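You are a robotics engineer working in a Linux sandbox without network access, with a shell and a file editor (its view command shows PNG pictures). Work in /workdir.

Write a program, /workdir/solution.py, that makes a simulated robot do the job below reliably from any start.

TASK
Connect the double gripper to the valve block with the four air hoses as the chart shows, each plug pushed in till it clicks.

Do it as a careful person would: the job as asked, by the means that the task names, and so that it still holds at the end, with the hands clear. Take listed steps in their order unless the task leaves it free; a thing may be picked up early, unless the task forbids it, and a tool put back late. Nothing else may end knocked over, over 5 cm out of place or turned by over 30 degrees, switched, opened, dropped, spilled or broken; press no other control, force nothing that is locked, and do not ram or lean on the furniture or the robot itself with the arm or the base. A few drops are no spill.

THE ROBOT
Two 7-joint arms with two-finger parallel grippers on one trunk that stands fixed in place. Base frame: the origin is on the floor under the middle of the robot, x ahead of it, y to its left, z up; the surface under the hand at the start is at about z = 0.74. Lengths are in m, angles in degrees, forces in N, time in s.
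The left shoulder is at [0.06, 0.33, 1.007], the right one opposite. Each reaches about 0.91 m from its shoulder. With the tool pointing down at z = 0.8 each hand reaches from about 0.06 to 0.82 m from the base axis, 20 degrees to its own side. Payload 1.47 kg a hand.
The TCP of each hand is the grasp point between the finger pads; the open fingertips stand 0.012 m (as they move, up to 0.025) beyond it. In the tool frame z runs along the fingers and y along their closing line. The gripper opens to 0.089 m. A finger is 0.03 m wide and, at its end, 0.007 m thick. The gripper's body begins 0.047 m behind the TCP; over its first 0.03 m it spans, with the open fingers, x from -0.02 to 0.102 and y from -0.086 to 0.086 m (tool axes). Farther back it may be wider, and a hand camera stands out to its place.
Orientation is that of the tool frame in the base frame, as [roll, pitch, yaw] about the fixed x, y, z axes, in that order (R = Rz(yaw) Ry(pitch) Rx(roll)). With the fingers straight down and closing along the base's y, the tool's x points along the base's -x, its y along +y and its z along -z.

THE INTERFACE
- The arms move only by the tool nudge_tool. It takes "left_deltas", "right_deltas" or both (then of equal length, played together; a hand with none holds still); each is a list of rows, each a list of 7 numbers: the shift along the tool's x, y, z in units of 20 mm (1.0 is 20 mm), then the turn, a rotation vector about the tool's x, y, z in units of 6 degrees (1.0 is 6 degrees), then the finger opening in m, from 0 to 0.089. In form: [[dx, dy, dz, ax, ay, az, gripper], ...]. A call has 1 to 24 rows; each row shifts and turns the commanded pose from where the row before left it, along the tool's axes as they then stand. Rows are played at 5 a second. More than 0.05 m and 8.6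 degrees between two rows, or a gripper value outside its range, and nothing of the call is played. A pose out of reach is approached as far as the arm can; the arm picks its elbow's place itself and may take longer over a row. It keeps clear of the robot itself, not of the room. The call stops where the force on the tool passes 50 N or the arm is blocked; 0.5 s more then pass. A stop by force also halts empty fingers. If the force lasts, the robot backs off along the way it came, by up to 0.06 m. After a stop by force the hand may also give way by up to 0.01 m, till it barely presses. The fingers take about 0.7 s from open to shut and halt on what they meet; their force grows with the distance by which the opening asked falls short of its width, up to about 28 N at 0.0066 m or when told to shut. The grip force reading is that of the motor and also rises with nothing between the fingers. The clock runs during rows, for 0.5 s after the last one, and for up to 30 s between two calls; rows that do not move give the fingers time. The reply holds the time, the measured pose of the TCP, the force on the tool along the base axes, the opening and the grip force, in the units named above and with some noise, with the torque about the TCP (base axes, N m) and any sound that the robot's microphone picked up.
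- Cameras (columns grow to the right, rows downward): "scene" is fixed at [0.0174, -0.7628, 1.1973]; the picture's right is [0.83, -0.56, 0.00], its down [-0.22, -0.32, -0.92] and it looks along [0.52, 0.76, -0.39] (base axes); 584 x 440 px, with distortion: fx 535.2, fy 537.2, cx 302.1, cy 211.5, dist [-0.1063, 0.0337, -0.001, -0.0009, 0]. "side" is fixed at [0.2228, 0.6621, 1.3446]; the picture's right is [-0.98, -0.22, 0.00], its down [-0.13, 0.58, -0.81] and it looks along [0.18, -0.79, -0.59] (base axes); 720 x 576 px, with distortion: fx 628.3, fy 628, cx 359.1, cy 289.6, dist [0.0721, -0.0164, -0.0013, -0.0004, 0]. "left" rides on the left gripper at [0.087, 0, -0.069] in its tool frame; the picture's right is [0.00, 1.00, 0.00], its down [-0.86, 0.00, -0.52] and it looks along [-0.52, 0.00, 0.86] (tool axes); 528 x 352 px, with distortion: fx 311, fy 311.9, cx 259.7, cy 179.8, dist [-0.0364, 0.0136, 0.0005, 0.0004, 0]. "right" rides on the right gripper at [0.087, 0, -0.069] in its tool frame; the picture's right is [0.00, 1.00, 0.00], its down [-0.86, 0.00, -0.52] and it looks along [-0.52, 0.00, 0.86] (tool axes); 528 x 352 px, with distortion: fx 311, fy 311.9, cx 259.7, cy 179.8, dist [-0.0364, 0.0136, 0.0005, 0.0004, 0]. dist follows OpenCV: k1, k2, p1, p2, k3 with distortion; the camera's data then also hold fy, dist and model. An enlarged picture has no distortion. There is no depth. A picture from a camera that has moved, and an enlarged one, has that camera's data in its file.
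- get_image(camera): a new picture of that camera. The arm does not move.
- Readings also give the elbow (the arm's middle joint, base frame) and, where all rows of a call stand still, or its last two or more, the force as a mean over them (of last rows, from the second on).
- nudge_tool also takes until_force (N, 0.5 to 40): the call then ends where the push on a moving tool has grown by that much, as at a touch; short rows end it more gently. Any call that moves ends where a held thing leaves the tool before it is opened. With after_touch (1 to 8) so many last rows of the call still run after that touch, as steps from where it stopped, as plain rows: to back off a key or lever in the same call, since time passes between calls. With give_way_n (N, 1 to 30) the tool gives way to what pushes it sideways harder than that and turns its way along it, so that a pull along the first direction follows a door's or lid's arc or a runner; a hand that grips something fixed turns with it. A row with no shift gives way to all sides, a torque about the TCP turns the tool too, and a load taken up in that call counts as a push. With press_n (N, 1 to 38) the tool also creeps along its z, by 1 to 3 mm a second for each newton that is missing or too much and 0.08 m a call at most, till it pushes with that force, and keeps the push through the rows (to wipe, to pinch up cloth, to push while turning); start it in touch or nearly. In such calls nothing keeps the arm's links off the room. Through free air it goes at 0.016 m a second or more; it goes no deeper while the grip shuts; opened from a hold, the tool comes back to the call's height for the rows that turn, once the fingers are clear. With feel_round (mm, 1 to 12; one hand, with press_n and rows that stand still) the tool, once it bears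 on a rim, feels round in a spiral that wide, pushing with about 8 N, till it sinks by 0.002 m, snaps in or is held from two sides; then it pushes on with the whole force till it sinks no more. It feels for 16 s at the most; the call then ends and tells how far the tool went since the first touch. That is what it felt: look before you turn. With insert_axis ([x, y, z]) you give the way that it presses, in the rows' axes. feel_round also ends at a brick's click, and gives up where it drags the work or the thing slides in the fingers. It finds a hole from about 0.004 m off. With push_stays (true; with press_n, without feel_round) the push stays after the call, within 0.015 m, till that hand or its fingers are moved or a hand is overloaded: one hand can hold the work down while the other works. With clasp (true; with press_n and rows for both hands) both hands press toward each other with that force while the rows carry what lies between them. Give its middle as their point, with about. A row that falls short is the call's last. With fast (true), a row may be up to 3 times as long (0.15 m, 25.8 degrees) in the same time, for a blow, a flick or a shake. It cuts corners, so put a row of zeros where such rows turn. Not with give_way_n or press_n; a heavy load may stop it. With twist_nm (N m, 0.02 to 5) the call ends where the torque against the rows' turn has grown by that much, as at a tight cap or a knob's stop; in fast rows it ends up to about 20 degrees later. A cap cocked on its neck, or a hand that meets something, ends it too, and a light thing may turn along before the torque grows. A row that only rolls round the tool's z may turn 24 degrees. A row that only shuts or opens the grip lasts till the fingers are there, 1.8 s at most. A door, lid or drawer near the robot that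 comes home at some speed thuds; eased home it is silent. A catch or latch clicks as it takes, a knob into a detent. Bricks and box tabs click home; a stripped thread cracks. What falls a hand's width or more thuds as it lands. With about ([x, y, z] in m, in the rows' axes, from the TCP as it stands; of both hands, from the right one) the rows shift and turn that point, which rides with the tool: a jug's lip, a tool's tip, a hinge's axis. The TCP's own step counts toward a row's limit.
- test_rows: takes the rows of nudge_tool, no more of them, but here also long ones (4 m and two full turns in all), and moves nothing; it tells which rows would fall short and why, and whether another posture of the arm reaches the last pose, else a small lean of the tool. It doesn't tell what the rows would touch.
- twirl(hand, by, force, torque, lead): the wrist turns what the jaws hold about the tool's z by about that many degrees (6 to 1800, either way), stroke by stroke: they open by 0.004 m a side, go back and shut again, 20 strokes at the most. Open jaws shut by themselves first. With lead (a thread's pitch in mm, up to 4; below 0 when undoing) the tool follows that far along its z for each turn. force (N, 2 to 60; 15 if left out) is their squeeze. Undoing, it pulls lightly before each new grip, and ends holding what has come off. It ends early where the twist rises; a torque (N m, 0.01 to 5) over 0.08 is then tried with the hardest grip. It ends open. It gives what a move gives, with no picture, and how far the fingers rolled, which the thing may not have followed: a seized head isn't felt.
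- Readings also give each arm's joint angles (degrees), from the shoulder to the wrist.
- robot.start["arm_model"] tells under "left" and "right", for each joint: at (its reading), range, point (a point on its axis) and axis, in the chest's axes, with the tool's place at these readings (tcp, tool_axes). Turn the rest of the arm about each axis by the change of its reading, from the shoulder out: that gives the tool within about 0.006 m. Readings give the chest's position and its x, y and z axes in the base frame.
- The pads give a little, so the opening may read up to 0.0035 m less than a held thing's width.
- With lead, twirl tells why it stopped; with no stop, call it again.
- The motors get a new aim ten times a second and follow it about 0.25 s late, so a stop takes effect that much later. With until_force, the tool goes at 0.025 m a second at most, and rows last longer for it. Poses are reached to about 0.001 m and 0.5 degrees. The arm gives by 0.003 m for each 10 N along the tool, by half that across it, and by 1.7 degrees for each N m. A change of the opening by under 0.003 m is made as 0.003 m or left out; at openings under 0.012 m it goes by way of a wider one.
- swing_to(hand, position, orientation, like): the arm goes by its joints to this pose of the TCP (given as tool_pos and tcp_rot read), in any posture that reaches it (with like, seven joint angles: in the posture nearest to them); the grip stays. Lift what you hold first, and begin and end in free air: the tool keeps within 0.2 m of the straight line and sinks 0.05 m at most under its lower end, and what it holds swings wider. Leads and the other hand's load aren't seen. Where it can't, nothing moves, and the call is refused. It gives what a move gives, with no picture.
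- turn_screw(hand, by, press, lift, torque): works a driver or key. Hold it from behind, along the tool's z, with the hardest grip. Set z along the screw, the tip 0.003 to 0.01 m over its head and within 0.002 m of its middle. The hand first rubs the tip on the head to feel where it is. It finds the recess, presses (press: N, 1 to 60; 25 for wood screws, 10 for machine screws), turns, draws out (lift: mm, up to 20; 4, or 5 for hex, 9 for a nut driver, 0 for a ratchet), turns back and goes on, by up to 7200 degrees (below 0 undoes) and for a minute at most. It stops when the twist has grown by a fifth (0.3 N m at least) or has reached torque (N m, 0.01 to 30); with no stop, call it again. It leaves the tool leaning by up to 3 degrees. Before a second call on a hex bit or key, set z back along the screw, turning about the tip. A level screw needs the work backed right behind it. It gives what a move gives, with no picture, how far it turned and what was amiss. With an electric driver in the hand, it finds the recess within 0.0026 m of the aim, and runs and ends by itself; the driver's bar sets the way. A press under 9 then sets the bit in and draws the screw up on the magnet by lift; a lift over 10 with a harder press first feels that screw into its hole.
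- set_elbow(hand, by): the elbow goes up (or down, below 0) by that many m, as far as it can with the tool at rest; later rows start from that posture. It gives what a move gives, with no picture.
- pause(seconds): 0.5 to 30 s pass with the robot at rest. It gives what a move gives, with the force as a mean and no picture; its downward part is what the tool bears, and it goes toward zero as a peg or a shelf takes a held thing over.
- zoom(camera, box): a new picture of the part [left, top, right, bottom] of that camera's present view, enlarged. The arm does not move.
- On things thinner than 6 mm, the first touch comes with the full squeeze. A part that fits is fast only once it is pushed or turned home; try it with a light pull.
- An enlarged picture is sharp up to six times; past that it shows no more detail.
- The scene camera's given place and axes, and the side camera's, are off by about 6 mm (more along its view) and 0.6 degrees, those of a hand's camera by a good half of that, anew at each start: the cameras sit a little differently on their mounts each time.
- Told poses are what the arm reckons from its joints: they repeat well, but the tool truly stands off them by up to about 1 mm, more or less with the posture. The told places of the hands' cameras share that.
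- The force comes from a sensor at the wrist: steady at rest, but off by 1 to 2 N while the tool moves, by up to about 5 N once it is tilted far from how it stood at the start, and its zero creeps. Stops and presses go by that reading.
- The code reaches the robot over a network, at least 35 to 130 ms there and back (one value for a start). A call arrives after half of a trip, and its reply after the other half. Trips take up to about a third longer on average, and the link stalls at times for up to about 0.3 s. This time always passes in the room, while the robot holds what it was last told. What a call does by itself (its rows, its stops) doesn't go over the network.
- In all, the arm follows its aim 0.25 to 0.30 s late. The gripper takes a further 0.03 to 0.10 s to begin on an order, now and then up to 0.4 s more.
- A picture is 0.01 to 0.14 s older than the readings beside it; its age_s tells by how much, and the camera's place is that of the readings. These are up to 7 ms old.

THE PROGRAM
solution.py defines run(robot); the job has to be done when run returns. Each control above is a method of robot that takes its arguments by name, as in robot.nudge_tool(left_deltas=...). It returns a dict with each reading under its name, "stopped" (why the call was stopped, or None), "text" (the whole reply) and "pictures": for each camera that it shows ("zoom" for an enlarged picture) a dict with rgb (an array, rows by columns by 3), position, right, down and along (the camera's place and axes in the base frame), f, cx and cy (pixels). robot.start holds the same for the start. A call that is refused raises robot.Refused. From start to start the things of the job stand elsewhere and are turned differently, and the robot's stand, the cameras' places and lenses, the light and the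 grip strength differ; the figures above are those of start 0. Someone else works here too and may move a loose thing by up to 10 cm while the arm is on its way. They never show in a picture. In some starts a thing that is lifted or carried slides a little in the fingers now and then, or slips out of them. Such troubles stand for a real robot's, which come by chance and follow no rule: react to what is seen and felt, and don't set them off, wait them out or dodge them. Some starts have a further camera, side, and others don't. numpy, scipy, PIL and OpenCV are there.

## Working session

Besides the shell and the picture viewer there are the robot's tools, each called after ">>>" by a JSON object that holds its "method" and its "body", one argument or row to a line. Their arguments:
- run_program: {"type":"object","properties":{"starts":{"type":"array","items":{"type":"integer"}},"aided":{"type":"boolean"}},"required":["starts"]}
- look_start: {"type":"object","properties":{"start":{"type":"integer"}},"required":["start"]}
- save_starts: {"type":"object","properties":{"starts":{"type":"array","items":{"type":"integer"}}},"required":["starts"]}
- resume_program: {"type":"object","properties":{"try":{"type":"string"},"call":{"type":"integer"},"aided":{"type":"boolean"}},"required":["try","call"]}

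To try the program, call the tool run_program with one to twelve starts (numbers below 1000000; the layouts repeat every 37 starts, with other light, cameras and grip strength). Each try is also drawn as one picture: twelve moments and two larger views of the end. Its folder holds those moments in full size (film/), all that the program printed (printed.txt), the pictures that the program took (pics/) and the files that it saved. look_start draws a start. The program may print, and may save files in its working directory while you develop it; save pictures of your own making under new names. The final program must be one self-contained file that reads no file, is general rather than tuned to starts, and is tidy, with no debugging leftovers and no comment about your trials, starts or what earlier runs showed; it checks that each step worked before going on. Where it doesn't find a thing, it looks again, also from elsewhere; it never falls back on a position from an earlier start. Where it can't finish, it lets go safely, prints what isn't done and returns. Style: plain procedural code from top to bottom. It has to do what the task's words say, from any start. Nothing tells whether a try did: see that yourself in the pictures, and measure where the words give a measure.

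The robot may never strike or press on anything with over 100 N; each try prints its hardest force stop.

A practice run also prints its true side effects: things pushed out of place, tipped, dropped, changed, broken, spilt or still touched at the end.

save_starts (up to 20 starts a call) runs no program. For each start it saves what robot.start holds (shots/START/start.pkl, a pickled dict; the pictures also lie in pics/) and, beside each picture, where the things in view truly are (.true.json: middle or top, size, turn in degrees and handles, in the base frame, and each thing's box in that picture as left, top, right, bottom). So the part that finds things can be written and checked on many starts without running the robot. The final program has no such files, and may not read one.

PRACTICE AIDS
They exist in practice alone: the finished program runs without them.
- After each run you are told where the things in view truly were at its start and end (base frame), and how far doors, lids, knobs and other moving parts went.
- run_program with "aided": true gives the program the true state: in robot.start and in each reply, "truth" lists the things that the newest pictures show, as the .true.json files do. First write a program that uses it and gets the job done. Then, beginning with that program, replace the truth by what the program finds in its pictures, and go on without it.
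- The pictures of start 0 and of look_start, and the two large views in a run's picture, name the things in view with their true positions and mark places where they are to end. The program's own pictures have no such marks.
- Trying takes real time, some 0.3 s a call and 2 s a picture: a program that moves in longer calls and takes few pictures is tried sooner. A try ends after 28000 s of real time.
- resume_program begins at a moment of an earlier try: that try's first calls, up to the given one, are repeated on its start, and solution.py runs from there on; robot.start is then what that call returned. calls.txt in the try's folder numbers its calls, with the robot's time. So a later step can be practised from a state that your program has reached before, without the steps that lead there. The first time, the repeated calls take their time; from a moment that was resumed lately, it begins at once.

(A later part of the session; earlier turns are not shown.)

>>> {"method": "run_program", "body": {
  "starts": [1032,1038,2112,3223,4335,5446,6562,7674,8786,9897,11008,12119]
}}

```text
start 1032: the program ran to its end; ended at 411 s after 241 calls; force stops 0; side effects: none; picture: runs/019_start1032/film.png
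truly, at the start (base frame, m): blue air hose middle [0.397, 0.085, 0.744]; blue hose plug middle [0.347, 0.331, 0.748], turned -171.0 degrees; blue hose plug middle [0.453, -0.159, 0.748], turned -170.0 degrees; red air hose middle [0.249, 0.021, 0.743]; red hose plug middle [0.271, 0.271, 0.748], turned 175.0 degrees; red hose plug middle [0.227, -0.229, 0.748], turned 175.0 degrees; green air hose middle [0.445, 0.016, 0.743]; green hose plug middle [0.5, 0.259, 0.748], turned 166.0 degrees; green hose plug middle [0.393, -0.227, 0.748], turned 179.0 degrees; black air hose middle [0.372, 0.015, 0.744]; black hose plug middle [0.431, 0.258, 0.748], turned 172.0 degrees; black hose plug middle [0.311, -0.228, 0.748], turned 166.0 degrees
truly, at the end (base frame, m): blue air hose middle [0.379, 0.024, 0.76]; blue hose plug middle [0.481, 0.17, 0.785], turned 90.0 degrees; blue hose plug middle [0.481, -0.13, 0.785], turned -90.0 degrees; red air hose middle [0.359, 0.023, 0.76]; red hose plug middle [0.481, 0.13, 0.785], turned 90.0 degrees; red hose plug middle [0.481, -0.05, 0.785], turned -90.0 degrees; green air hose middle [0.378, -0.031, 0.761]; green hose plug middle [0.481, 0.09, 0.785], turned 90.0 degrees; green hose plug middle [0.481, -0.17, 0.785], turned -90.0 degrees; black air hose middle [0.358, -0.007, 0.76]; black hose plug middle [0.481, 0.05, 0.785], turned 90.0 degrees; black hose plug middle [0.481, -0.09, 0.785], turned -90.0 degrees; steel pulley middle [0.37, 0.535, 0.749], turned -90.0 degrees; blue spacer middle [0.46, 0.535, 0.749], turned -90.0 degrees; brown sample box lid flap middle [0.39, 0.625, 0.741], turned to 0.0 degrees (shut 90.0, open 0.0); brown sample box right lid wing middle [0.294, 0.713, 0.741], turned to 0.0 degrees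 (shut 90.0, open 0.0)
truly, parts that move: brown sample box lid flap turns from 90 (shut) to 0 (open) degrees: 0 at the start, 0 to 0 on the way, 0 at the end; brown sample box right lid wing turns from 90 (shut) to 0 (open) degrees: 0 at the start, 0 to 0 on the way, 0 at the end; brown sample box lid turns from 90 (shut) to 0 (open) degrees: 0 at the start, 0 to 0 on the way, 0 at the end
All four hoses are connected.

start 1038: the program ran to its end; ended at 507 s after 302 calls; force stops 0; side effects: none; picture: runs/019_start1038/film.png
truly, at the start (base frame, m): blue air hose middle [0.427, -0.094, 0.743]; blue hose plug middle [0.483, 0.15, 0.748], turned 167.0 degrees; blue hose plug middle [0.376, -0.338, 0.748], turned 179.0 degrees; red air hose middle [0.286, 0.098, 0.743]; red hose plug middle [0.281, 0.349, 0.748], turned -179.0 degrees; red hose plug middle [0.291, -0.152, 0.748], turned -179.0 degrees; green air hose middle [0.425, -0.018, 0.745]; green hose plug middle [0.43, 0.233, 0.748], turned 176.0 degrees; green hose plug middle [0.412, -0.268, 0.748], turned 174.0 degrees; black air hose middle [0.348, -0.06, 0.743]; black hose plug middle [0.369, 0.19, 0.748], turned 175.0 degrees; black hose plug middle [0.327, -0.31, 0.748], turned 175.0 degrees; hose chart middle [0.774, 0.086, 0.873], turned -82.0 degrees; steel pulley middle [0.42, 0.535, 0.749], turned -90.0 degrees
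truly, at the end (base frame, m): blue air hose middle [0.422, 0.027, 0.76]; blue hose plug middle [0.531, 0.17, 0.785], turned 90.0 degrees; blue hose plug middle [0.531, -0.13, 0.785], turned -90.0 degrees; red air hose middle [0.406, 0.042, 0.762]; red hose plug middle [0.531, 0.13, 0.785], turned 90.0 degrees; red hose plug middle [0.531, -0.05, 0.785], turned -90.0 degrees; green air hose middle [0.416, -0.04, 0.759]; green hose plug middle [0.531, 0.09, 0.785], turned 90.0 degrees; green hose plug middle [0.531, -0.17, 0.785], turned -90.0 degrees; black air hose middle [0.404, -0.022, 0.761]; black hose plug middle [0.531, 0.05, 0.785], turned 90.0 degrees; black hose plug middle [0.531, -0.09, 0.785], turned -90.0 degrees; steel pulley middle [0.42, 0.535, 0.749], turned -90.0 degrees; blue spacer middle [0.51, 0.535, 0.749], turned -90.0 degrees; brown sample box lid flap middle [0.44, 0.625, 0.741], turned to 0.0 degrees (shut 90.0, open 0.0)
truly, parts that move: brown sample box lid flap turns from 90 (shut) to 0 (open) degrees: 0 at the start, 0 to 0 on the way, 0 at the end; brown sample box lid turns from 90 (shut) to 0 (open) degrees: 0 at the start, 0 to 0 on the way, 0 at the end
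All four hoses are connected.

start 2112: the program ran to its end; ended at 407 s after 241 calls; force stops 0; side effects: none; picture: runs/019_start2112/film.png
truly, at the start (base frame, m): blue air hose middle [0.345, -0.023, 0.743]; blue hose plug middle [0.293, 0.223, 0.748], turned -168.0 degrees; blue hose plug middle [0.397, -0.268, 0.748], turned -168.0 degrees; red air hose middle [0.344, -0.203, 0.743]; red hose plug middle [0.275, 0.038, 0.748], turned -164.0 degrees; red hose plug middle [0.415, -0.444, 0.748], turned -164.0 degrees; green air hose middle [0.494, -0.026, 0.744]; green hose plug middle [0.538, 0.221, 0.748], turned 170.0 degrees; green hose plug middle [0.449, -0.273, 0.748], turned 169.0 degrees; black air hose middle [0.45, -0.092, 0.743]; black hose plug middle [0.424, 0.157, 0.748], turned -174.0 degrees; black hose plug middle [0.477, -0.342, 0.748], turned -176.0 degrees
truly, at the end (base frame, m): blue air hose middle [0.422, -0.08, 0.762]; blue hose plug middle [0.531, 0.07, 0.785], turned 90.0 degrees; blue hose plug middle [0.531, -0.23, 0.785], turned -90.0 degrees; red air hose middle [0.409, -0.081, 0.761]; red hose plug middle [0.531, 0.03, 0.785], turned 90.0 degrees; red hose plug middle [0.531, -0.15, 0.785], turned -90.0 degrees; green air hose middle [0.416, -0.139, 0.759]; green hose plug middle [0.531, -0.01, 0.785], turned 90.0 degrees; green hose plug middle [0.531, -0.27, 0.785], turned -90.0 degrees; black air hose middle [0.425, -0.11, 0.764]; black hose plug middle [0.531, -0.05, 0.785], turned 90.0 degrees; black hose plug middle [0.531, -0.19, 0.785], turned -90.0 degrees; steel pulley middle [0.42, 0.435, 0.749], turned -90.0 degrees; brown sample box lid flap middle [0.44, 0.525, 0.741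], turned to 0.0 degrees (shut 90.0, open 0.0); brown sample box right lid wing middle [0.344, 0.613, 0.741], turned to 0.0 degrees (shut 90.0, open 0.0); blue spacer middle [0.51, 0.435, 0.749], turned -90.0 degrees
truly, parts that move: brown sample box lid flap turns from 90 (shut) to 0 (open) degrees: 0 at the start, 0 to 0 on the way, 0 at the end; brown sample box right lid wing turns from 90 (shut) to 0 (open) degrees: 0 at the start, 0 to 0 on the way, 0 at the end
All four hoses are connected.

start 3223: the program ran to its end; ended at 434 s after 241 calls; force stops 0; side effects: none; picture: runs/019_start3223/film.png
truly, at the start (base frame, m): blue air hose middle [0.383, -0.092, 0.743]; blue hose plug middle [0.37, 0.159, 0.748], turned -177.0 degrees; blue hose plug middle [0.398, -0.343, 0.748], turned -177.0 degrees; red air hose middle [0.239, 0.004, 0.743]; red hose plug middle [0.241, 0.254, 0.748], turned -175.0 degrees; red hose plug middle [0.217, -0.246, 0.748], turned 174.0 degrees; green air hose middle [0.383, 0.029, 0.744]; green hose plug middle [0.37, 0.28, 0.748], turned -178.0 degrees; green hose plug middle [0.366, -0.219, 0.748], turned 164.0 degrees; black air hose middle [0.294, 0.074, 0.743]; black hose plug middle [0.272, 0.324, 0.748], turned -172.0 degrees; black hose plug middle [0.316, -0.176, 0.748], turned -174.0 degrees
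truly, at the end (base frame, m): blue air hose middle [0.373, 0.02, 0.76]; blue hose plug middle [0.481, 0.17, 0.785], turned 90.0 degrees; blue hose plug middle [0.481, -0.13, 0.785], turned -90.0 degrees; red air hose middle [0.362, 0.014, 0.76]; red hose plug middle [0.481, 0.13, 0.785], turned 90.0 degrees; red hose plug middle [0.481, -0.05, 0.785], turned -90.0 degrees; green air hose middle [0.366, -0.031, 0.76]; green hose plug middle [0.481, 0.09, 0.785], turned 90.0 degrees; green hose plug middle [0.481, -0.17, 0.785], turned -90.0 degrees; black air hose middle [0.354, -0.027, 0.762]; black hose plug middle [0.481, 0.05, 0.785], turned 90.0 degrees; black hose plug middle [0.481, -0.09, 0.785], turned -90.0 degrees; steel pulley middle [0.37, 0.535, 0.749], turned -90.0 degrees; blue spacer middle [0.46, 0.535, 0.749], turned -90.0 degrees; brown sample box lid flap middle [0.39, 0.625, 0.741], turned to 0.0 degrees (shut 90.0, open 0.0)
truly, parts that move: brown sample box lid flap turns from 90 (shut) to 0 (open) degrees: 0 at the start, 0 to 0 on the way, 0 at the end; brown sample box lid turns from 90 (shut) to 0 (open) degrees: 0 at the start, 0 to 0 on the way, 0 at the end
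All four hoses are connected.

start 4335: the program ran to its end; ended at 429 s after 241 calls; force stops 0; side effects: none; picture: runs/019_start4335/film.png
truly, at the start (base frame, m): blue air hose middle [0.388, -0.023, 0.743]; blue hose plug middle [0.367, 0.227, 0.748], turned -175.0 degrees; blue hose plug middle [0.408, -0.273, 0.748], turned -175.0 degrees; red air hose middle [0.272, 0.122, 0.743]; red hose plug middle [0.315, 0.366, 0.748], turned -178.0 degrees; red hose plug middle [0.223, -0.123, 0.748], turned 170.0 degrees; green air hose middle [0.417, 0.08, 0.743]; green hose plug middle [0.42, 0.331, 0.748], turned 179.0 degrees; green hose plug middle [0.414, -0.171, 0.748], turned 179.0 degrees; black air hose middle [0.295, 0.091, 0.744]; black hose plug middle [0.245, 0.335, 0.748], turned -172.0 degrees; black hose plug middle [0.328, -0.157, 0.748], turned -172.0 degrees
truly, at the end (base frame, m): blue air hose middle [0.373, 0.07, 0.76]; blue hose plug middle [0.481, 0.22, 0.785], turned 90.0 degrees; blue hose plug middle [0.481, -0.08, 0.785], turned -90.0 degrees; red air hose middle [0.356, 0.087, 0.761]; red hose plug middle [0.481, 0.18, 0.785], turned 90.0 degrees; red hose plug middle [0.481, 0.0, 0.785], turned -90.0 degrees; green air hose middle [0.367, 0.016, 0.76]; green hose plug middle [0.481, 0.14, 0.785], turned 90.0 degrees; green hose plug middle [0.481, -0.12, 0.785], turned -90.0 degrees; black air hose middle [0.355, 0.02, 0.76]; black hose plug middle [0.481, 0.1, 0.785], turned 90.0 degrees; black hose plug middle [0.481, -0.04, 0.785], turned -90.0 degrees; steel pulley middle [0.37, 0.585, 0.749], turned -90.0 degrees; blue spacer middle [0.46, 0.585, 0.749], turned -90.0 degrees; brown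 sample box lid flap middle [0.39, 0.675, 0.741], turned to 0.0 degrees (shut 90.0, open 0.0)
truly, parts that move: brown sample box lid flap turns from 90 (shut) to 0 (open) degrees: 0 at the start, 0 to 0 on the way, 0 at the end; brown sample box right lid wing turns from 90 (shut) to 0 (open) degrees: 0 at the start, 0 to 0 on the way, 0 at the end
All four hoses are connected.

start 5446: the program ran to its end; ended at 458 s after 268 calls; force stops 0; side effects: none; picture: runs/019_start5446/film.png
truly, at the start (base frame, m): blue air hose middle [0.43, 0.077, 0.744]; blue hose plug middle [0.492, 0.319, 0.748], turned 172.0 degrees; blue hose plug middle [0.382, -0.167, 0.748], turned 174.0 degrees; red air hose middle [0.386, 0.011, 0.743]; red hose plug middle [0.411, 0.261, 0.748], turned 174.0 degrees; red hose plug middle [0.36, -0.238, 0.748], turned 174.0 degrees; green air hose middle [0.579, -0.072, 0.743]; green hose plug middle [0.566, 0.179, 0.748], turned -177.0 degrees; green hose plug middle [0.592, -0.323, 0.748], turned -177.0 degrees; black air hose middle [0.443, 0.109, 0.743]; black hose plug middle [0.43, 0.36, 0.748], turned -177.0 degrees; black hose plug middle [0.455, -0.141, 0.748], turned -177.0 degrees
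truly, at the end (base frame, m): blue air hose middle [0.523, 0.019, 0.762]; blue hose plug middle [0.631, 0.17, 0.785], turned 90.0 degrees; blue hose plug middle [0.631, -0.13, 0.785], turned -90.0 degrees; red air hose middle [0.506, 0.033, 0.762]; red hose plug middle [0.631, 0.13, 0.785], turned 90.0 degrees; red hose plug middle [0.631, -0.05, 0.785], turned -90.0 degrees; green air hose middle [0.516, -0.048, 0.759]; green hose plug middle [0.631, 0.09, 0.785], turned 90.0 degrees; green hose plug middle [0.631, -0.17, 0.785], turned -90.0 degrees; black air hose middle [0.507, 0.0, 0.76]; black hose plug middle [0.631, 0.05, 0.785], turned 90.0 degrees; black hose plug middle [0.631, -0.09, 0.785], turned -90.0 degrees; steel pulley middle [0.52, 0.535, 0.749], turned -90.0 degrees; brown sample box lid flap middle [0.54, 0.625, 0.741], turned to 0.0 degrees (shut 90.0, open 0.0); brown sample box right lid wing middle [0.444, 0.713, 0.741], turned to 0.0 degrees (shut 90.0, open 0.0); blue spacer middle [0.61, 0.535, 0.749], turned -90.0 degrees
truly, parts that move: brown sample box lid flap turns from 90 (shut) to 0 (open) degrees: 0 at the start, 0 to 0 on the way, 0 at the end; brown sample box right lid wing turns from 90 (shut) to 0 (open) degrees: 0 at the start, 0 to 0 on the way, 0 at the end
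All four hoses are connected.

start 6562: the program ran to its end; ended at 441 s after 241 calls; force stops 0; side effects: none; picture: runs/019_start6562/film.png
truly, at the start (base frame, m): blue air hose middle [0.548, -0.178, 0.743]; blue hose plug middle [0.594, 0.069, 0.748], turned 170.0 degrees; blue hose plug middle [0.503, -0.425, 0.748], turned 170.0 degrees; red air hose middle [0.399, -0.107, 0.743]; red hose plug middle [0.409, 0.143, 0.748], turned 178.0 degrees; red hose plug middle [0.39, -0.358, 0.748], turned 178.0 degrees; green air hose middle [0.619, 0.007, 0.743]; green hose plug middle [0.661, 0.255, 0.748], turned 170.0 degrees; green hose plug middle [0.577, -0.24, 0.748], turned 170.0 degrees; black air hose middle [0.446, -0.013, 0.743]; black hose plug middle [0.437, 0.237, 0.748], turned -178.0 degrees; black hose plug middle [0.456, -0.264, 0.748], turned -178.0 degrees
truly, at the end (base frame, m): blue air hose middle [0.524, -0.081, 0.76]; blue hose plug middle [0.631, 0.07, 0.785], turned 90.0 degrees; blue hose plug middle [0.631, -0.23, 0.785], turned -90.0 degrees; red air hose middle [0.506, -0.063, 0.76]; red hose plug middle [0.631, 0.03, 0.785], turned 90.0 degrees; red hose plug middle [0.631, -0.15, 0.785], turned -90.0 degrees; green air hose middle [0.517, -0.134, 0.759]; green hose plug middle [0.631, -0.01, 0.785], turned 90.0 degrees; green hose plug middle [0.631, -0.27, 0.785], turned -90.0 degrees; black air hose middle [0.504, -0.123, 0.761]; black hose plug middle [0.631, -0.05, 0.785], turned 90.0 degrees; black hose plug middle [0.631, -0.19, 0.785], turned -90.0 degrees; steel pulley middle [0.52, 0.435, 0.749], turned -90.0 degrees; brown sample box right lid wing middle [0.444, 0.613, 0.741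], turned to 0.0 degrees (shut 90.0, open 0.0); brown sample box lid flap middle [0.54, 0.525, 0.741], turned to 0.0 degrees (shut 90.0, open 0.0); brown sample box lid middle [0.54, 0.616, 0.741], turned to 0.0 degrees (shut 90.0, open 0.0)
truly, parts that move: brown sample box right lid wing turns from 90 (shut) to 0 (open) degrees: 0 at the start, 0 to 0 on the way, 0 at the end; brown sample box lid flap turns from 90 (shut) to 0 (open) degrees: 0 at the start, 0 to 0 on the way, 0 at the end; brown sample box lid turns from 90 (shut) to 0 (open) degrees: 0 at the start, 0 to 0 on the way, 0 at the end
All four hoses are connected.

start 7674: the program ran to its end; ended at 458 s after 268 calls; force stops 0; side effects: none; picture: runs/019_start7674/film.png
truly, at the start (base frame, m): blue air hose middle [0.407, -0.009, 0.743]; blue hose plug middle [0.455, 0.236, 0.748], turned 178.0 degrees; blue hose plug middle [0.356, -0.254, 0.748], turned 168.0 degrees; red air hose middle [0.227, 0.011, 0.743]; red hose plug middle [0.226, 0.262, 0.748], turned -180.0 degrees; red hose plug middle [0.227, -0.24, 0.748], turned -180.0 degrees; green air hose middle [0.419, 0.007, 0.744]; green hose plug middle [0.399, 0.255, 0.748], turned 177.0 degrees; green hose plug middle [0.456, -0.241, 0.748], turned -173.0 degrees; black air hose middle [0.315, -0.082, 0.743]; black hose plug middle [0.316, 0.169, 0.748], turned 180.0 degrees; black hose plug middle [0.313, -0.333, 0.748], turned 180.0 degrees; hose chart middle [0.728, 0.097, 0.873], turned -96.0 degrees
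truly, at the end (base frame, m): blue air hose middle [0.374, 0.014, 0.759]; blue hose plug middle [0.481, 0.17, 0.785], turned 90.0 degrees; blue hose plug middle [0.481, -0.13, 0.785], turned -90.0 degrees; red air hose middle [0.36, 0.019, 0.761]; red hose plug middle [0.481, 0.13, 0.785], turned 90.0 degrees; red hose plug middle [0.481, -0.05, 0.785], turned -90.0 degrees; green air hose middle [0.37, -0.021, 0.76]; green hose plug middle [0.481, 0.09, 0.785], turned 90.0 degrees; green hose plug middle [0.481, -0.17, 0.785], turned -90.0 degrees; black air hose middle [0.354, -0.024, 0.76]; black hose plug middle [0.481, 0.05, 0.785], turned 90.0 degrees; black hose plug middle [0.481, -0.09, 0.785], turned -90.0 degrees; steel pulley middle [0.37, 0.535, 0.749], turned -90.0 degrees; blue spacer middle [0.46, 0.535, 0.749], turned -90.0 degrees; brown sample box lid flap middle [0.39, 0.625, 0.741], turned to 0.0 degrees (shut 90.0, open 0.0); brown sample box right lid wing middle [0.294, 0.713, 0.741], turned to 0.0 degrees (shut 90.0, open 0.0)
truly, parts that move: brown sample box lid flap turns from 90 (shut) to 0 (open) degrees: 0 at the start, 0 to 0 on the way, 0 at the end; brown sample box right lid wing turns from 90 (shut) to 0 (open) degrees: 0 at the start, 0 to 0 on the way, 0 at the end
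All four hoses are connected.

start 8786: the program ran to its end; ended at 561 s after 325 calls; force stops 0; side effects: none; picture: runs/019_start8786/film.png
truly, at the start (base frame, m): blue air hose middle [0.562, -0.044, 0.743]; blue hose plug middle [0.553, 0.207, 0.748], turned -178.0 degrees; blue hose plug middle [0.57, -0.295, 0.748], turned -178.0 degrees; red air hose middle [0.379, 0.083, 0.743]; red hose plug middle [0.376, 0.334, 0.748], turned -179.0 degrees; red hose plug middle [0.382, -0.168, 0.748], turned -179.0 degrees; green air hose middle [0.476, 0.076, 0.743]; green hose plug middle [0.424, 0.322, 0.748], turned -168.0 degrees; green hose plug middle [0.528, -0.17, 0.748], turned -168.0 degrees; black air hose middle [0.477, -0.044, 0.743]; black hose plug middle [0.428, 0.202, 0.748], turned -169.0 degrees; black hose plug middle [0.525, -0.291, 0.748], turned -169.0 degrees
truly, at the end (base frame, m): blue air hose middle [0.475, 0.014, 0.759]; blue hose plug middle [0.581, 0.17, 0.785], turned 90.0 degrees; blue hose plug middle [0.581, -0.13, 0.785], turned -90.0 degrees; red air hose middle [0.456, 0.037, 0.762]; red hose plug middle [0.581, 0.13, 0.785], turned 90.0 degrees; red hose plug middle [0.581, -0.05, 0.785], turned -90.0 degrees; green air hose middle [0.473, -0.017, 0.76]; green hose plug middle [0.581, 0.09, 0.785], turned 90.0 degrees; green hose plug middle [0.581, -0.17, 0.785], turned -90.0 degrees; black air hose middle [0.456, -0.023, 0.76]; black hose plug middle [0.581, 0.05, 0.785], turned 90.0 degrees; black hose plug middle [0.581, -0.09, 0.785], turned -90.0 degrees; steel pulley middle [0.47, 0.535, 0.749], turned -90.0 degrees; brown sample box lid flap middle [0.49, 0.625, 0.741], turned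 to 0.0 degrees (shut 90.0, open 0.0); blue spacer middle [0.56, 0.535, 0.749], turned -90.0 degrees
truly, parts that move: brown sample box lid flap turns from 90 (shut) to 0 (open) degrees: 0 at the start, 0 to 0 on the way, 0 at the end; brown sample box right lid wing turns from 90 (shut) to 0 (open) degrees: 0 at the start, 0 to 0 on the way, 0 at the end; brown sample box lid turns from 90 (shut) to 0 (open) degrees: 0 at the start, 0 to 0 on the way, 0 at the end
All four hoses are connected.

start 9897: the program ran to its end; ended at 432 s after 241 calls; force stops 0; side effects: none; picture: runs/019_start9897/film.png
truly, at the start (base frame, m): blue air hose middle [0.459, 0.143, 0.743]; blue hose plug middle [0.437, 0.393, 0.748], turned -176.0 degrees; blue hose plug middle [0.495, -0.105, 0.748], turned -168.0 degrees; red air hose middle [0.373, 0.121, 0.743]; red hose plug middle [0.364, 0.372, 0.748], turned -178.0 degrees; red hose plug middle [0.382, -0.13, 0.748], turned -178.0 degrees; green air hose middle [0.52, 0.159, 0.743]; green hose plug middle [0.494, 0.409, 0.748], turned -174.0 degrees; green hose plug middle [0.545, -0.091, 0.748], turned -174.0 degrees; black air hose middle [0.452, 0.012, 0.743]; black hose plug middle [0.412, 0.26, 0.748], turned -171.0 degrees; black hose plug middle [0.492, -0.236, 0.748], turned -171.0 degrees; steel pulley middle [0.47, 0.585, 0.749], turned -90.0 degrees; blue spacer middle [0.56, 0.585, 0.749], turned -90.0 degrees; brown sample box lid flap middle [0.49, 0.675, 0.741], turned to 0.0 degrees (shut 90.0, open 0.0); hose chart middle [0.836, 0.135, 0.873], turned -87.0 degrees
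truly, at the end (base frame, m): blue air hose middle [0.472, 0.067, 0.761]; blue hose plug middle [0.581, 0.22, 0.785], turned 91.0 degrees; blue hose plug middle [0.581, -0.08, 0.785], turned -90.0 degrees; red air hose middle [0.456, 0.087, 0.761]; red hose plug middle [0.581, 0.18, 0.785], turned 90.0 degrees; red hose plug middle [0.581, 0.0, 0.785], turned -90.0 degrees; green air hose middle [0.471, 0.021, 0.758]; green hose plug middle [0.581, 0.14, 0.785], turned 90.0 degrees; green hose plug middle [0.581, -0.12, 0.785], turned -90.0 degrees; black air hose middle [0.456, 0.02, 0.76]; black hose plug middle [0.581, 0.1, 0.785], turned 90.0 degrees; black hose plug middle [0.581, -0.04, 0.785], turned -90.0 degrees; steel pulley middle [0.47, 0.585, 0.749], turned -90.0 degrees; blue spacer middle [0.56, 0.585, 0.749], turned -90.0 degrees; brown sample box lid flap middle [0.49, 0.675, 0.741], turned to 0.0 degrees (shut 90.0, open 0.0)
truly, parts that move: brown sample box lid flap turns from 90 (shut) to 0 (open) degrees: 0 at the start, 0 to 0 on the way, 0 at the end; brown sample box right lid wing turns from 90 (shut) to 0 (open) degrees: 0 at the start, 0 to 0 on the way, 0 at the end
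All four hoses are connected.

start 11008: the program ran to its end; ended at 435 s after 241 calls; force stops 0; side effects: none; picture: runs/019_start11008/film.png
truly, at the start (base frame, m): blue air hose middle [0.557, 0.102, 0.743]; blue hose plug middle [0.595, 0.35, 0.748], turned 171.0 degrees; blue hose plug middle [0.518, -0.146, 0.748], turned 171.0 degrees; red air hose middle [0.373, 0.078, 0.743]; red hose plug middle [0.363, 0.329, 0.748], turned -178.0 degrees; red hose plug middle [0.383, -0.173, 0.748], turned -178.0 degrees; green air hose middle [0.566, -0.054, 0.743]; green hose plug middle [0.596, 0.195, 0.748], turned 173.0 degrees; green hose plug middle [0.535, -0.303, 0.748], turned 173.0 degrees; black air hose middle [0.442, 0.026, 0.743]; black hose plug middle [0.428, 0.276, 0.748], turned -177.0 degrees; black hose plug middle [0.457, -0.225, 0.748], turned -177.0 degrees
truly, at the end (base frame, m): blue air hose middle [0.522, 0.018, 0.761]; blue hose plug middle [0.631, 0.17, 0.785], turned 90.0 degrees; blue hose plug middle [0.631, -0.13, 0.785], turned -90.0 degrees; red air hose middle [0.506, 0.036, 0.762]; red hose plug middle [0.631, 0.13, 0.785], turned 90.0 degrees; red hose plug middle [0.631, -0.05, 0.785], turned -90.0 degrees; green air hose middle [0.519, -0.039, 0.759]; green hose plug middle [0.631, 0.09, 0.785], turned 90.0 degrees; green hose plug middle [0.631, -0.17, 0.785], turned -90.0 degrees; black air hose middle [0.504, -0.019, 0.76]; black hose plug middle [0.631, 0.05, 0.785], turned 90.0 degrees; black hose plug middle [0.631, -0.09, 0.785], turned -90.0 degrees; steel pulley middle [0.52, 0.535, 0.749], turned -90.0 degrees; brown sample box lid flap middle [0.54, 0.625, 0.741], turned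 to 0.0 degrees (shut 90.0, open 0.0); brown sample box right lid wing middle [0.445, 0.712, 0.741], turned to 0.0 degrees (shut 90.0, open 0.0); blue spacer middle [0.61, 0.535, 0.749], turned -90.0 degrees
truly, parts that move: brown sample box lid flap turns from 90 (shut) to 0 (open) degrees: 0 at the start, 0 to 0 on the way, 0 at the end; brown sample box right lid wing turns from 90 (shut) to 0 (open) degrees: 0 at the start, 0 to 0 on the way, 0 at the end
All four hoses are connected.

start 12119: the program ran to its end; ended at 421 s after 241 calls; force stops 0; side effects: none; picture: runs/019_start12119/film.png
truly, at the start (base frame, m): blue air hose middle [0.387, 0.008, 0.744]; blue hose plug middle [0.336, 0.254, 0.748], turned -172.0 degrees; blue hose plug middle [0.442, -0.236, 0.748], turned -165.0 degrees; red air hose middle [0.329, -0.008, 0.746]; red hose plug middle [0.413, 0.227, 0.748], turned 172.0 degrees; red hose plug middle [0.267, -0.245, 0.748], turned 0.0 degrees; green air hose middle [0.427, -0.118, 0.743]; green hose plug middle [0.429, 0.132, 0.748], turned 179.0 degrees; green hose plug middle [0.422, -0.368, 0.748], turned -179.0 degrees; black air hose middle [0.29, -0.051, 0.743]; black hose plug middle [0.277, 0.198, 0.748], turned -176.0 degrees; black hose plug middle [0.313, -0.3, 0.748], turned 179.0 degrees; hose chart middle [0.717, -0.017, 0.873], turned -85.0 degrees
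truly, at the end (base frame, m): blue air hose middle [0.372, -0.081, 0.763]; blue hose plug middle [0.481, 0.07, 0.785], turned 90.0 degrees; blue hose plug middle [0.481, -0.23, 0.785], turned -90.0 degrees; red air hose middle [0.363, -0.035, 0.763]; red hose plug middle [0.481, 0.03, 0.785], turned 90.0 degrees; red hose plug middle [0.481, -0.15, 0.785], turned 91.0 degrees; green air hose middle [0.368, -0.134, 0.759]; green hose plug middle [0.481, -0.01, 0.785], turned 90.0 degrees; green hose plug middle [0.481, -0.27, 0.785], turned -90.0 degrees; black air hose middle [0.354, -0.124, 0.761]; black hose plug middle [0.481, -0.05, 0.785], turned 90.0 degrees; black hose plug middle [0.481, -0.19, 0.785], turned -90.0 degrees; steel pulley middle [0.37, 0.435, 0.749], turned -90.0 degrees; brown sample box lid flap middle [0.39, 0.525, 0.741], turned to 0.0 degrees (shut 90.0, open 0.0); blue spacer middle [0.46, 0.435, 0.749], turned -90.0 degrees; brown sample box lid middle [0.39, 0.616, 0.741], turned to 0.0 degrees (shut 90.0, open 0.0)
truly, parts that move: brown sample box lid flap turns from 90 (shut) to 0 (open) degrees: 0 at the start, 0 to 0 on the way, 0 at the end; brown sample box lid turns from 90 (shut) to 0 (open) degrees: 0 at the start, 0 to 0 on the way, 0 at the end
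All four hoses are connected.
```

```bash
cd /workdir; python3 dev/sum.py 019; python3 -c "print([s%37 for s in [1032, 1038, 2112, 3223, 4335, 5446, 6562, 7674, 8786, 9897, 11008, 12119]])"
```

```text
019_start1032  greL:l-8,OK bluR:l22,held(0,-5,-0),OK redL:l8,OK redR:l-15,held(3,-7,2),OK blaL:sh,OK greR:OK blaR:OK bluL:OK | 361.8 All four hoses are connected.
019_start1038  bluL:l-8,b19,lay blaL:OK bluL:OK greL:OK redL:l8,OK redR:OK blaR:OK bluR:t24,held(-3,-9,-23),nosnap,lay bluR:OK greR:OK | 459.0 All four hoses are connected.
019_start11008  greL:l-15,OK bluR:OK blaR:OK redR:OK bluL:OK greR:OK blaL:OK redL:OK | 381.7 All four hoses are connected.
019_start12119  redR:l-8,OK bluR:l15,held(2,-7,1),OK greL:sh,OK blaR:OK greR:sh,OK bluL:OK redL:OK blaL:OK | 373.2 All four hoses are connected.
019_start2112  bluR:OK blaR:OK greR:OK greL:l-8,OK redL:OK blaL:OK redR:OK bluL:OK | 357.5 All four hoses are connected.
019_start3223  redL:l8,OK redR:l-15,held(3,-5,1),OK blaL:l8,OK bluL:sh,OK greR:sh,held(1,-6,1),OK bluR:OK blaR:OK greL:OK | 376.3 All four hoses are connected.
019_start4335  bluL:OK blaL:l15,OK greR:OK greL:OK bluR:OK redR:OK blaR:OK redL:OK | 370.7 All four hoses are connected.
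019_start5446  greL:OK blaR:OK redR:OK bluR:OK bluL:OK greR:OK redL:b19,sh,lay blaL:OK redL:OK | 407.2 All four hoses are connected.
019_start6562  bluL:l-15,OK greR:l15,OK greL:l-15,OK blaR:OK bluR:OK redL:OK redR:OK blaL:OK | 384.5 All four hoses are connected.
019_start7674  greR:l8,OK bluL:t-12,lay bluL:OK redR:l-15,OK blaL:OK redL:l15,OK greL:OK bluR:OK blaR:OK | 409.3 All four hoses are connected.
019_start8786  greR:l8,OK redR:OK bluL:t-12,b-6,lay bluL:OK greL:b3,lay blaL:OK greL:lay bluR:OK greL:OK blaR:OK redL:OK | 509.4 All four hoses are connected.
019_start9897  greR:l15,held(1,-6,2),OK bluR:sh,held(-0,-5,2),OK redR:OK greL:OK blaL:sh,OK blaR:OK bluL:OK redL:OK | 378.8 All four hoses are connected.
[33, 2, 3, 4, 6, 7, 13, 15, 17, 18, 19, 20]
```

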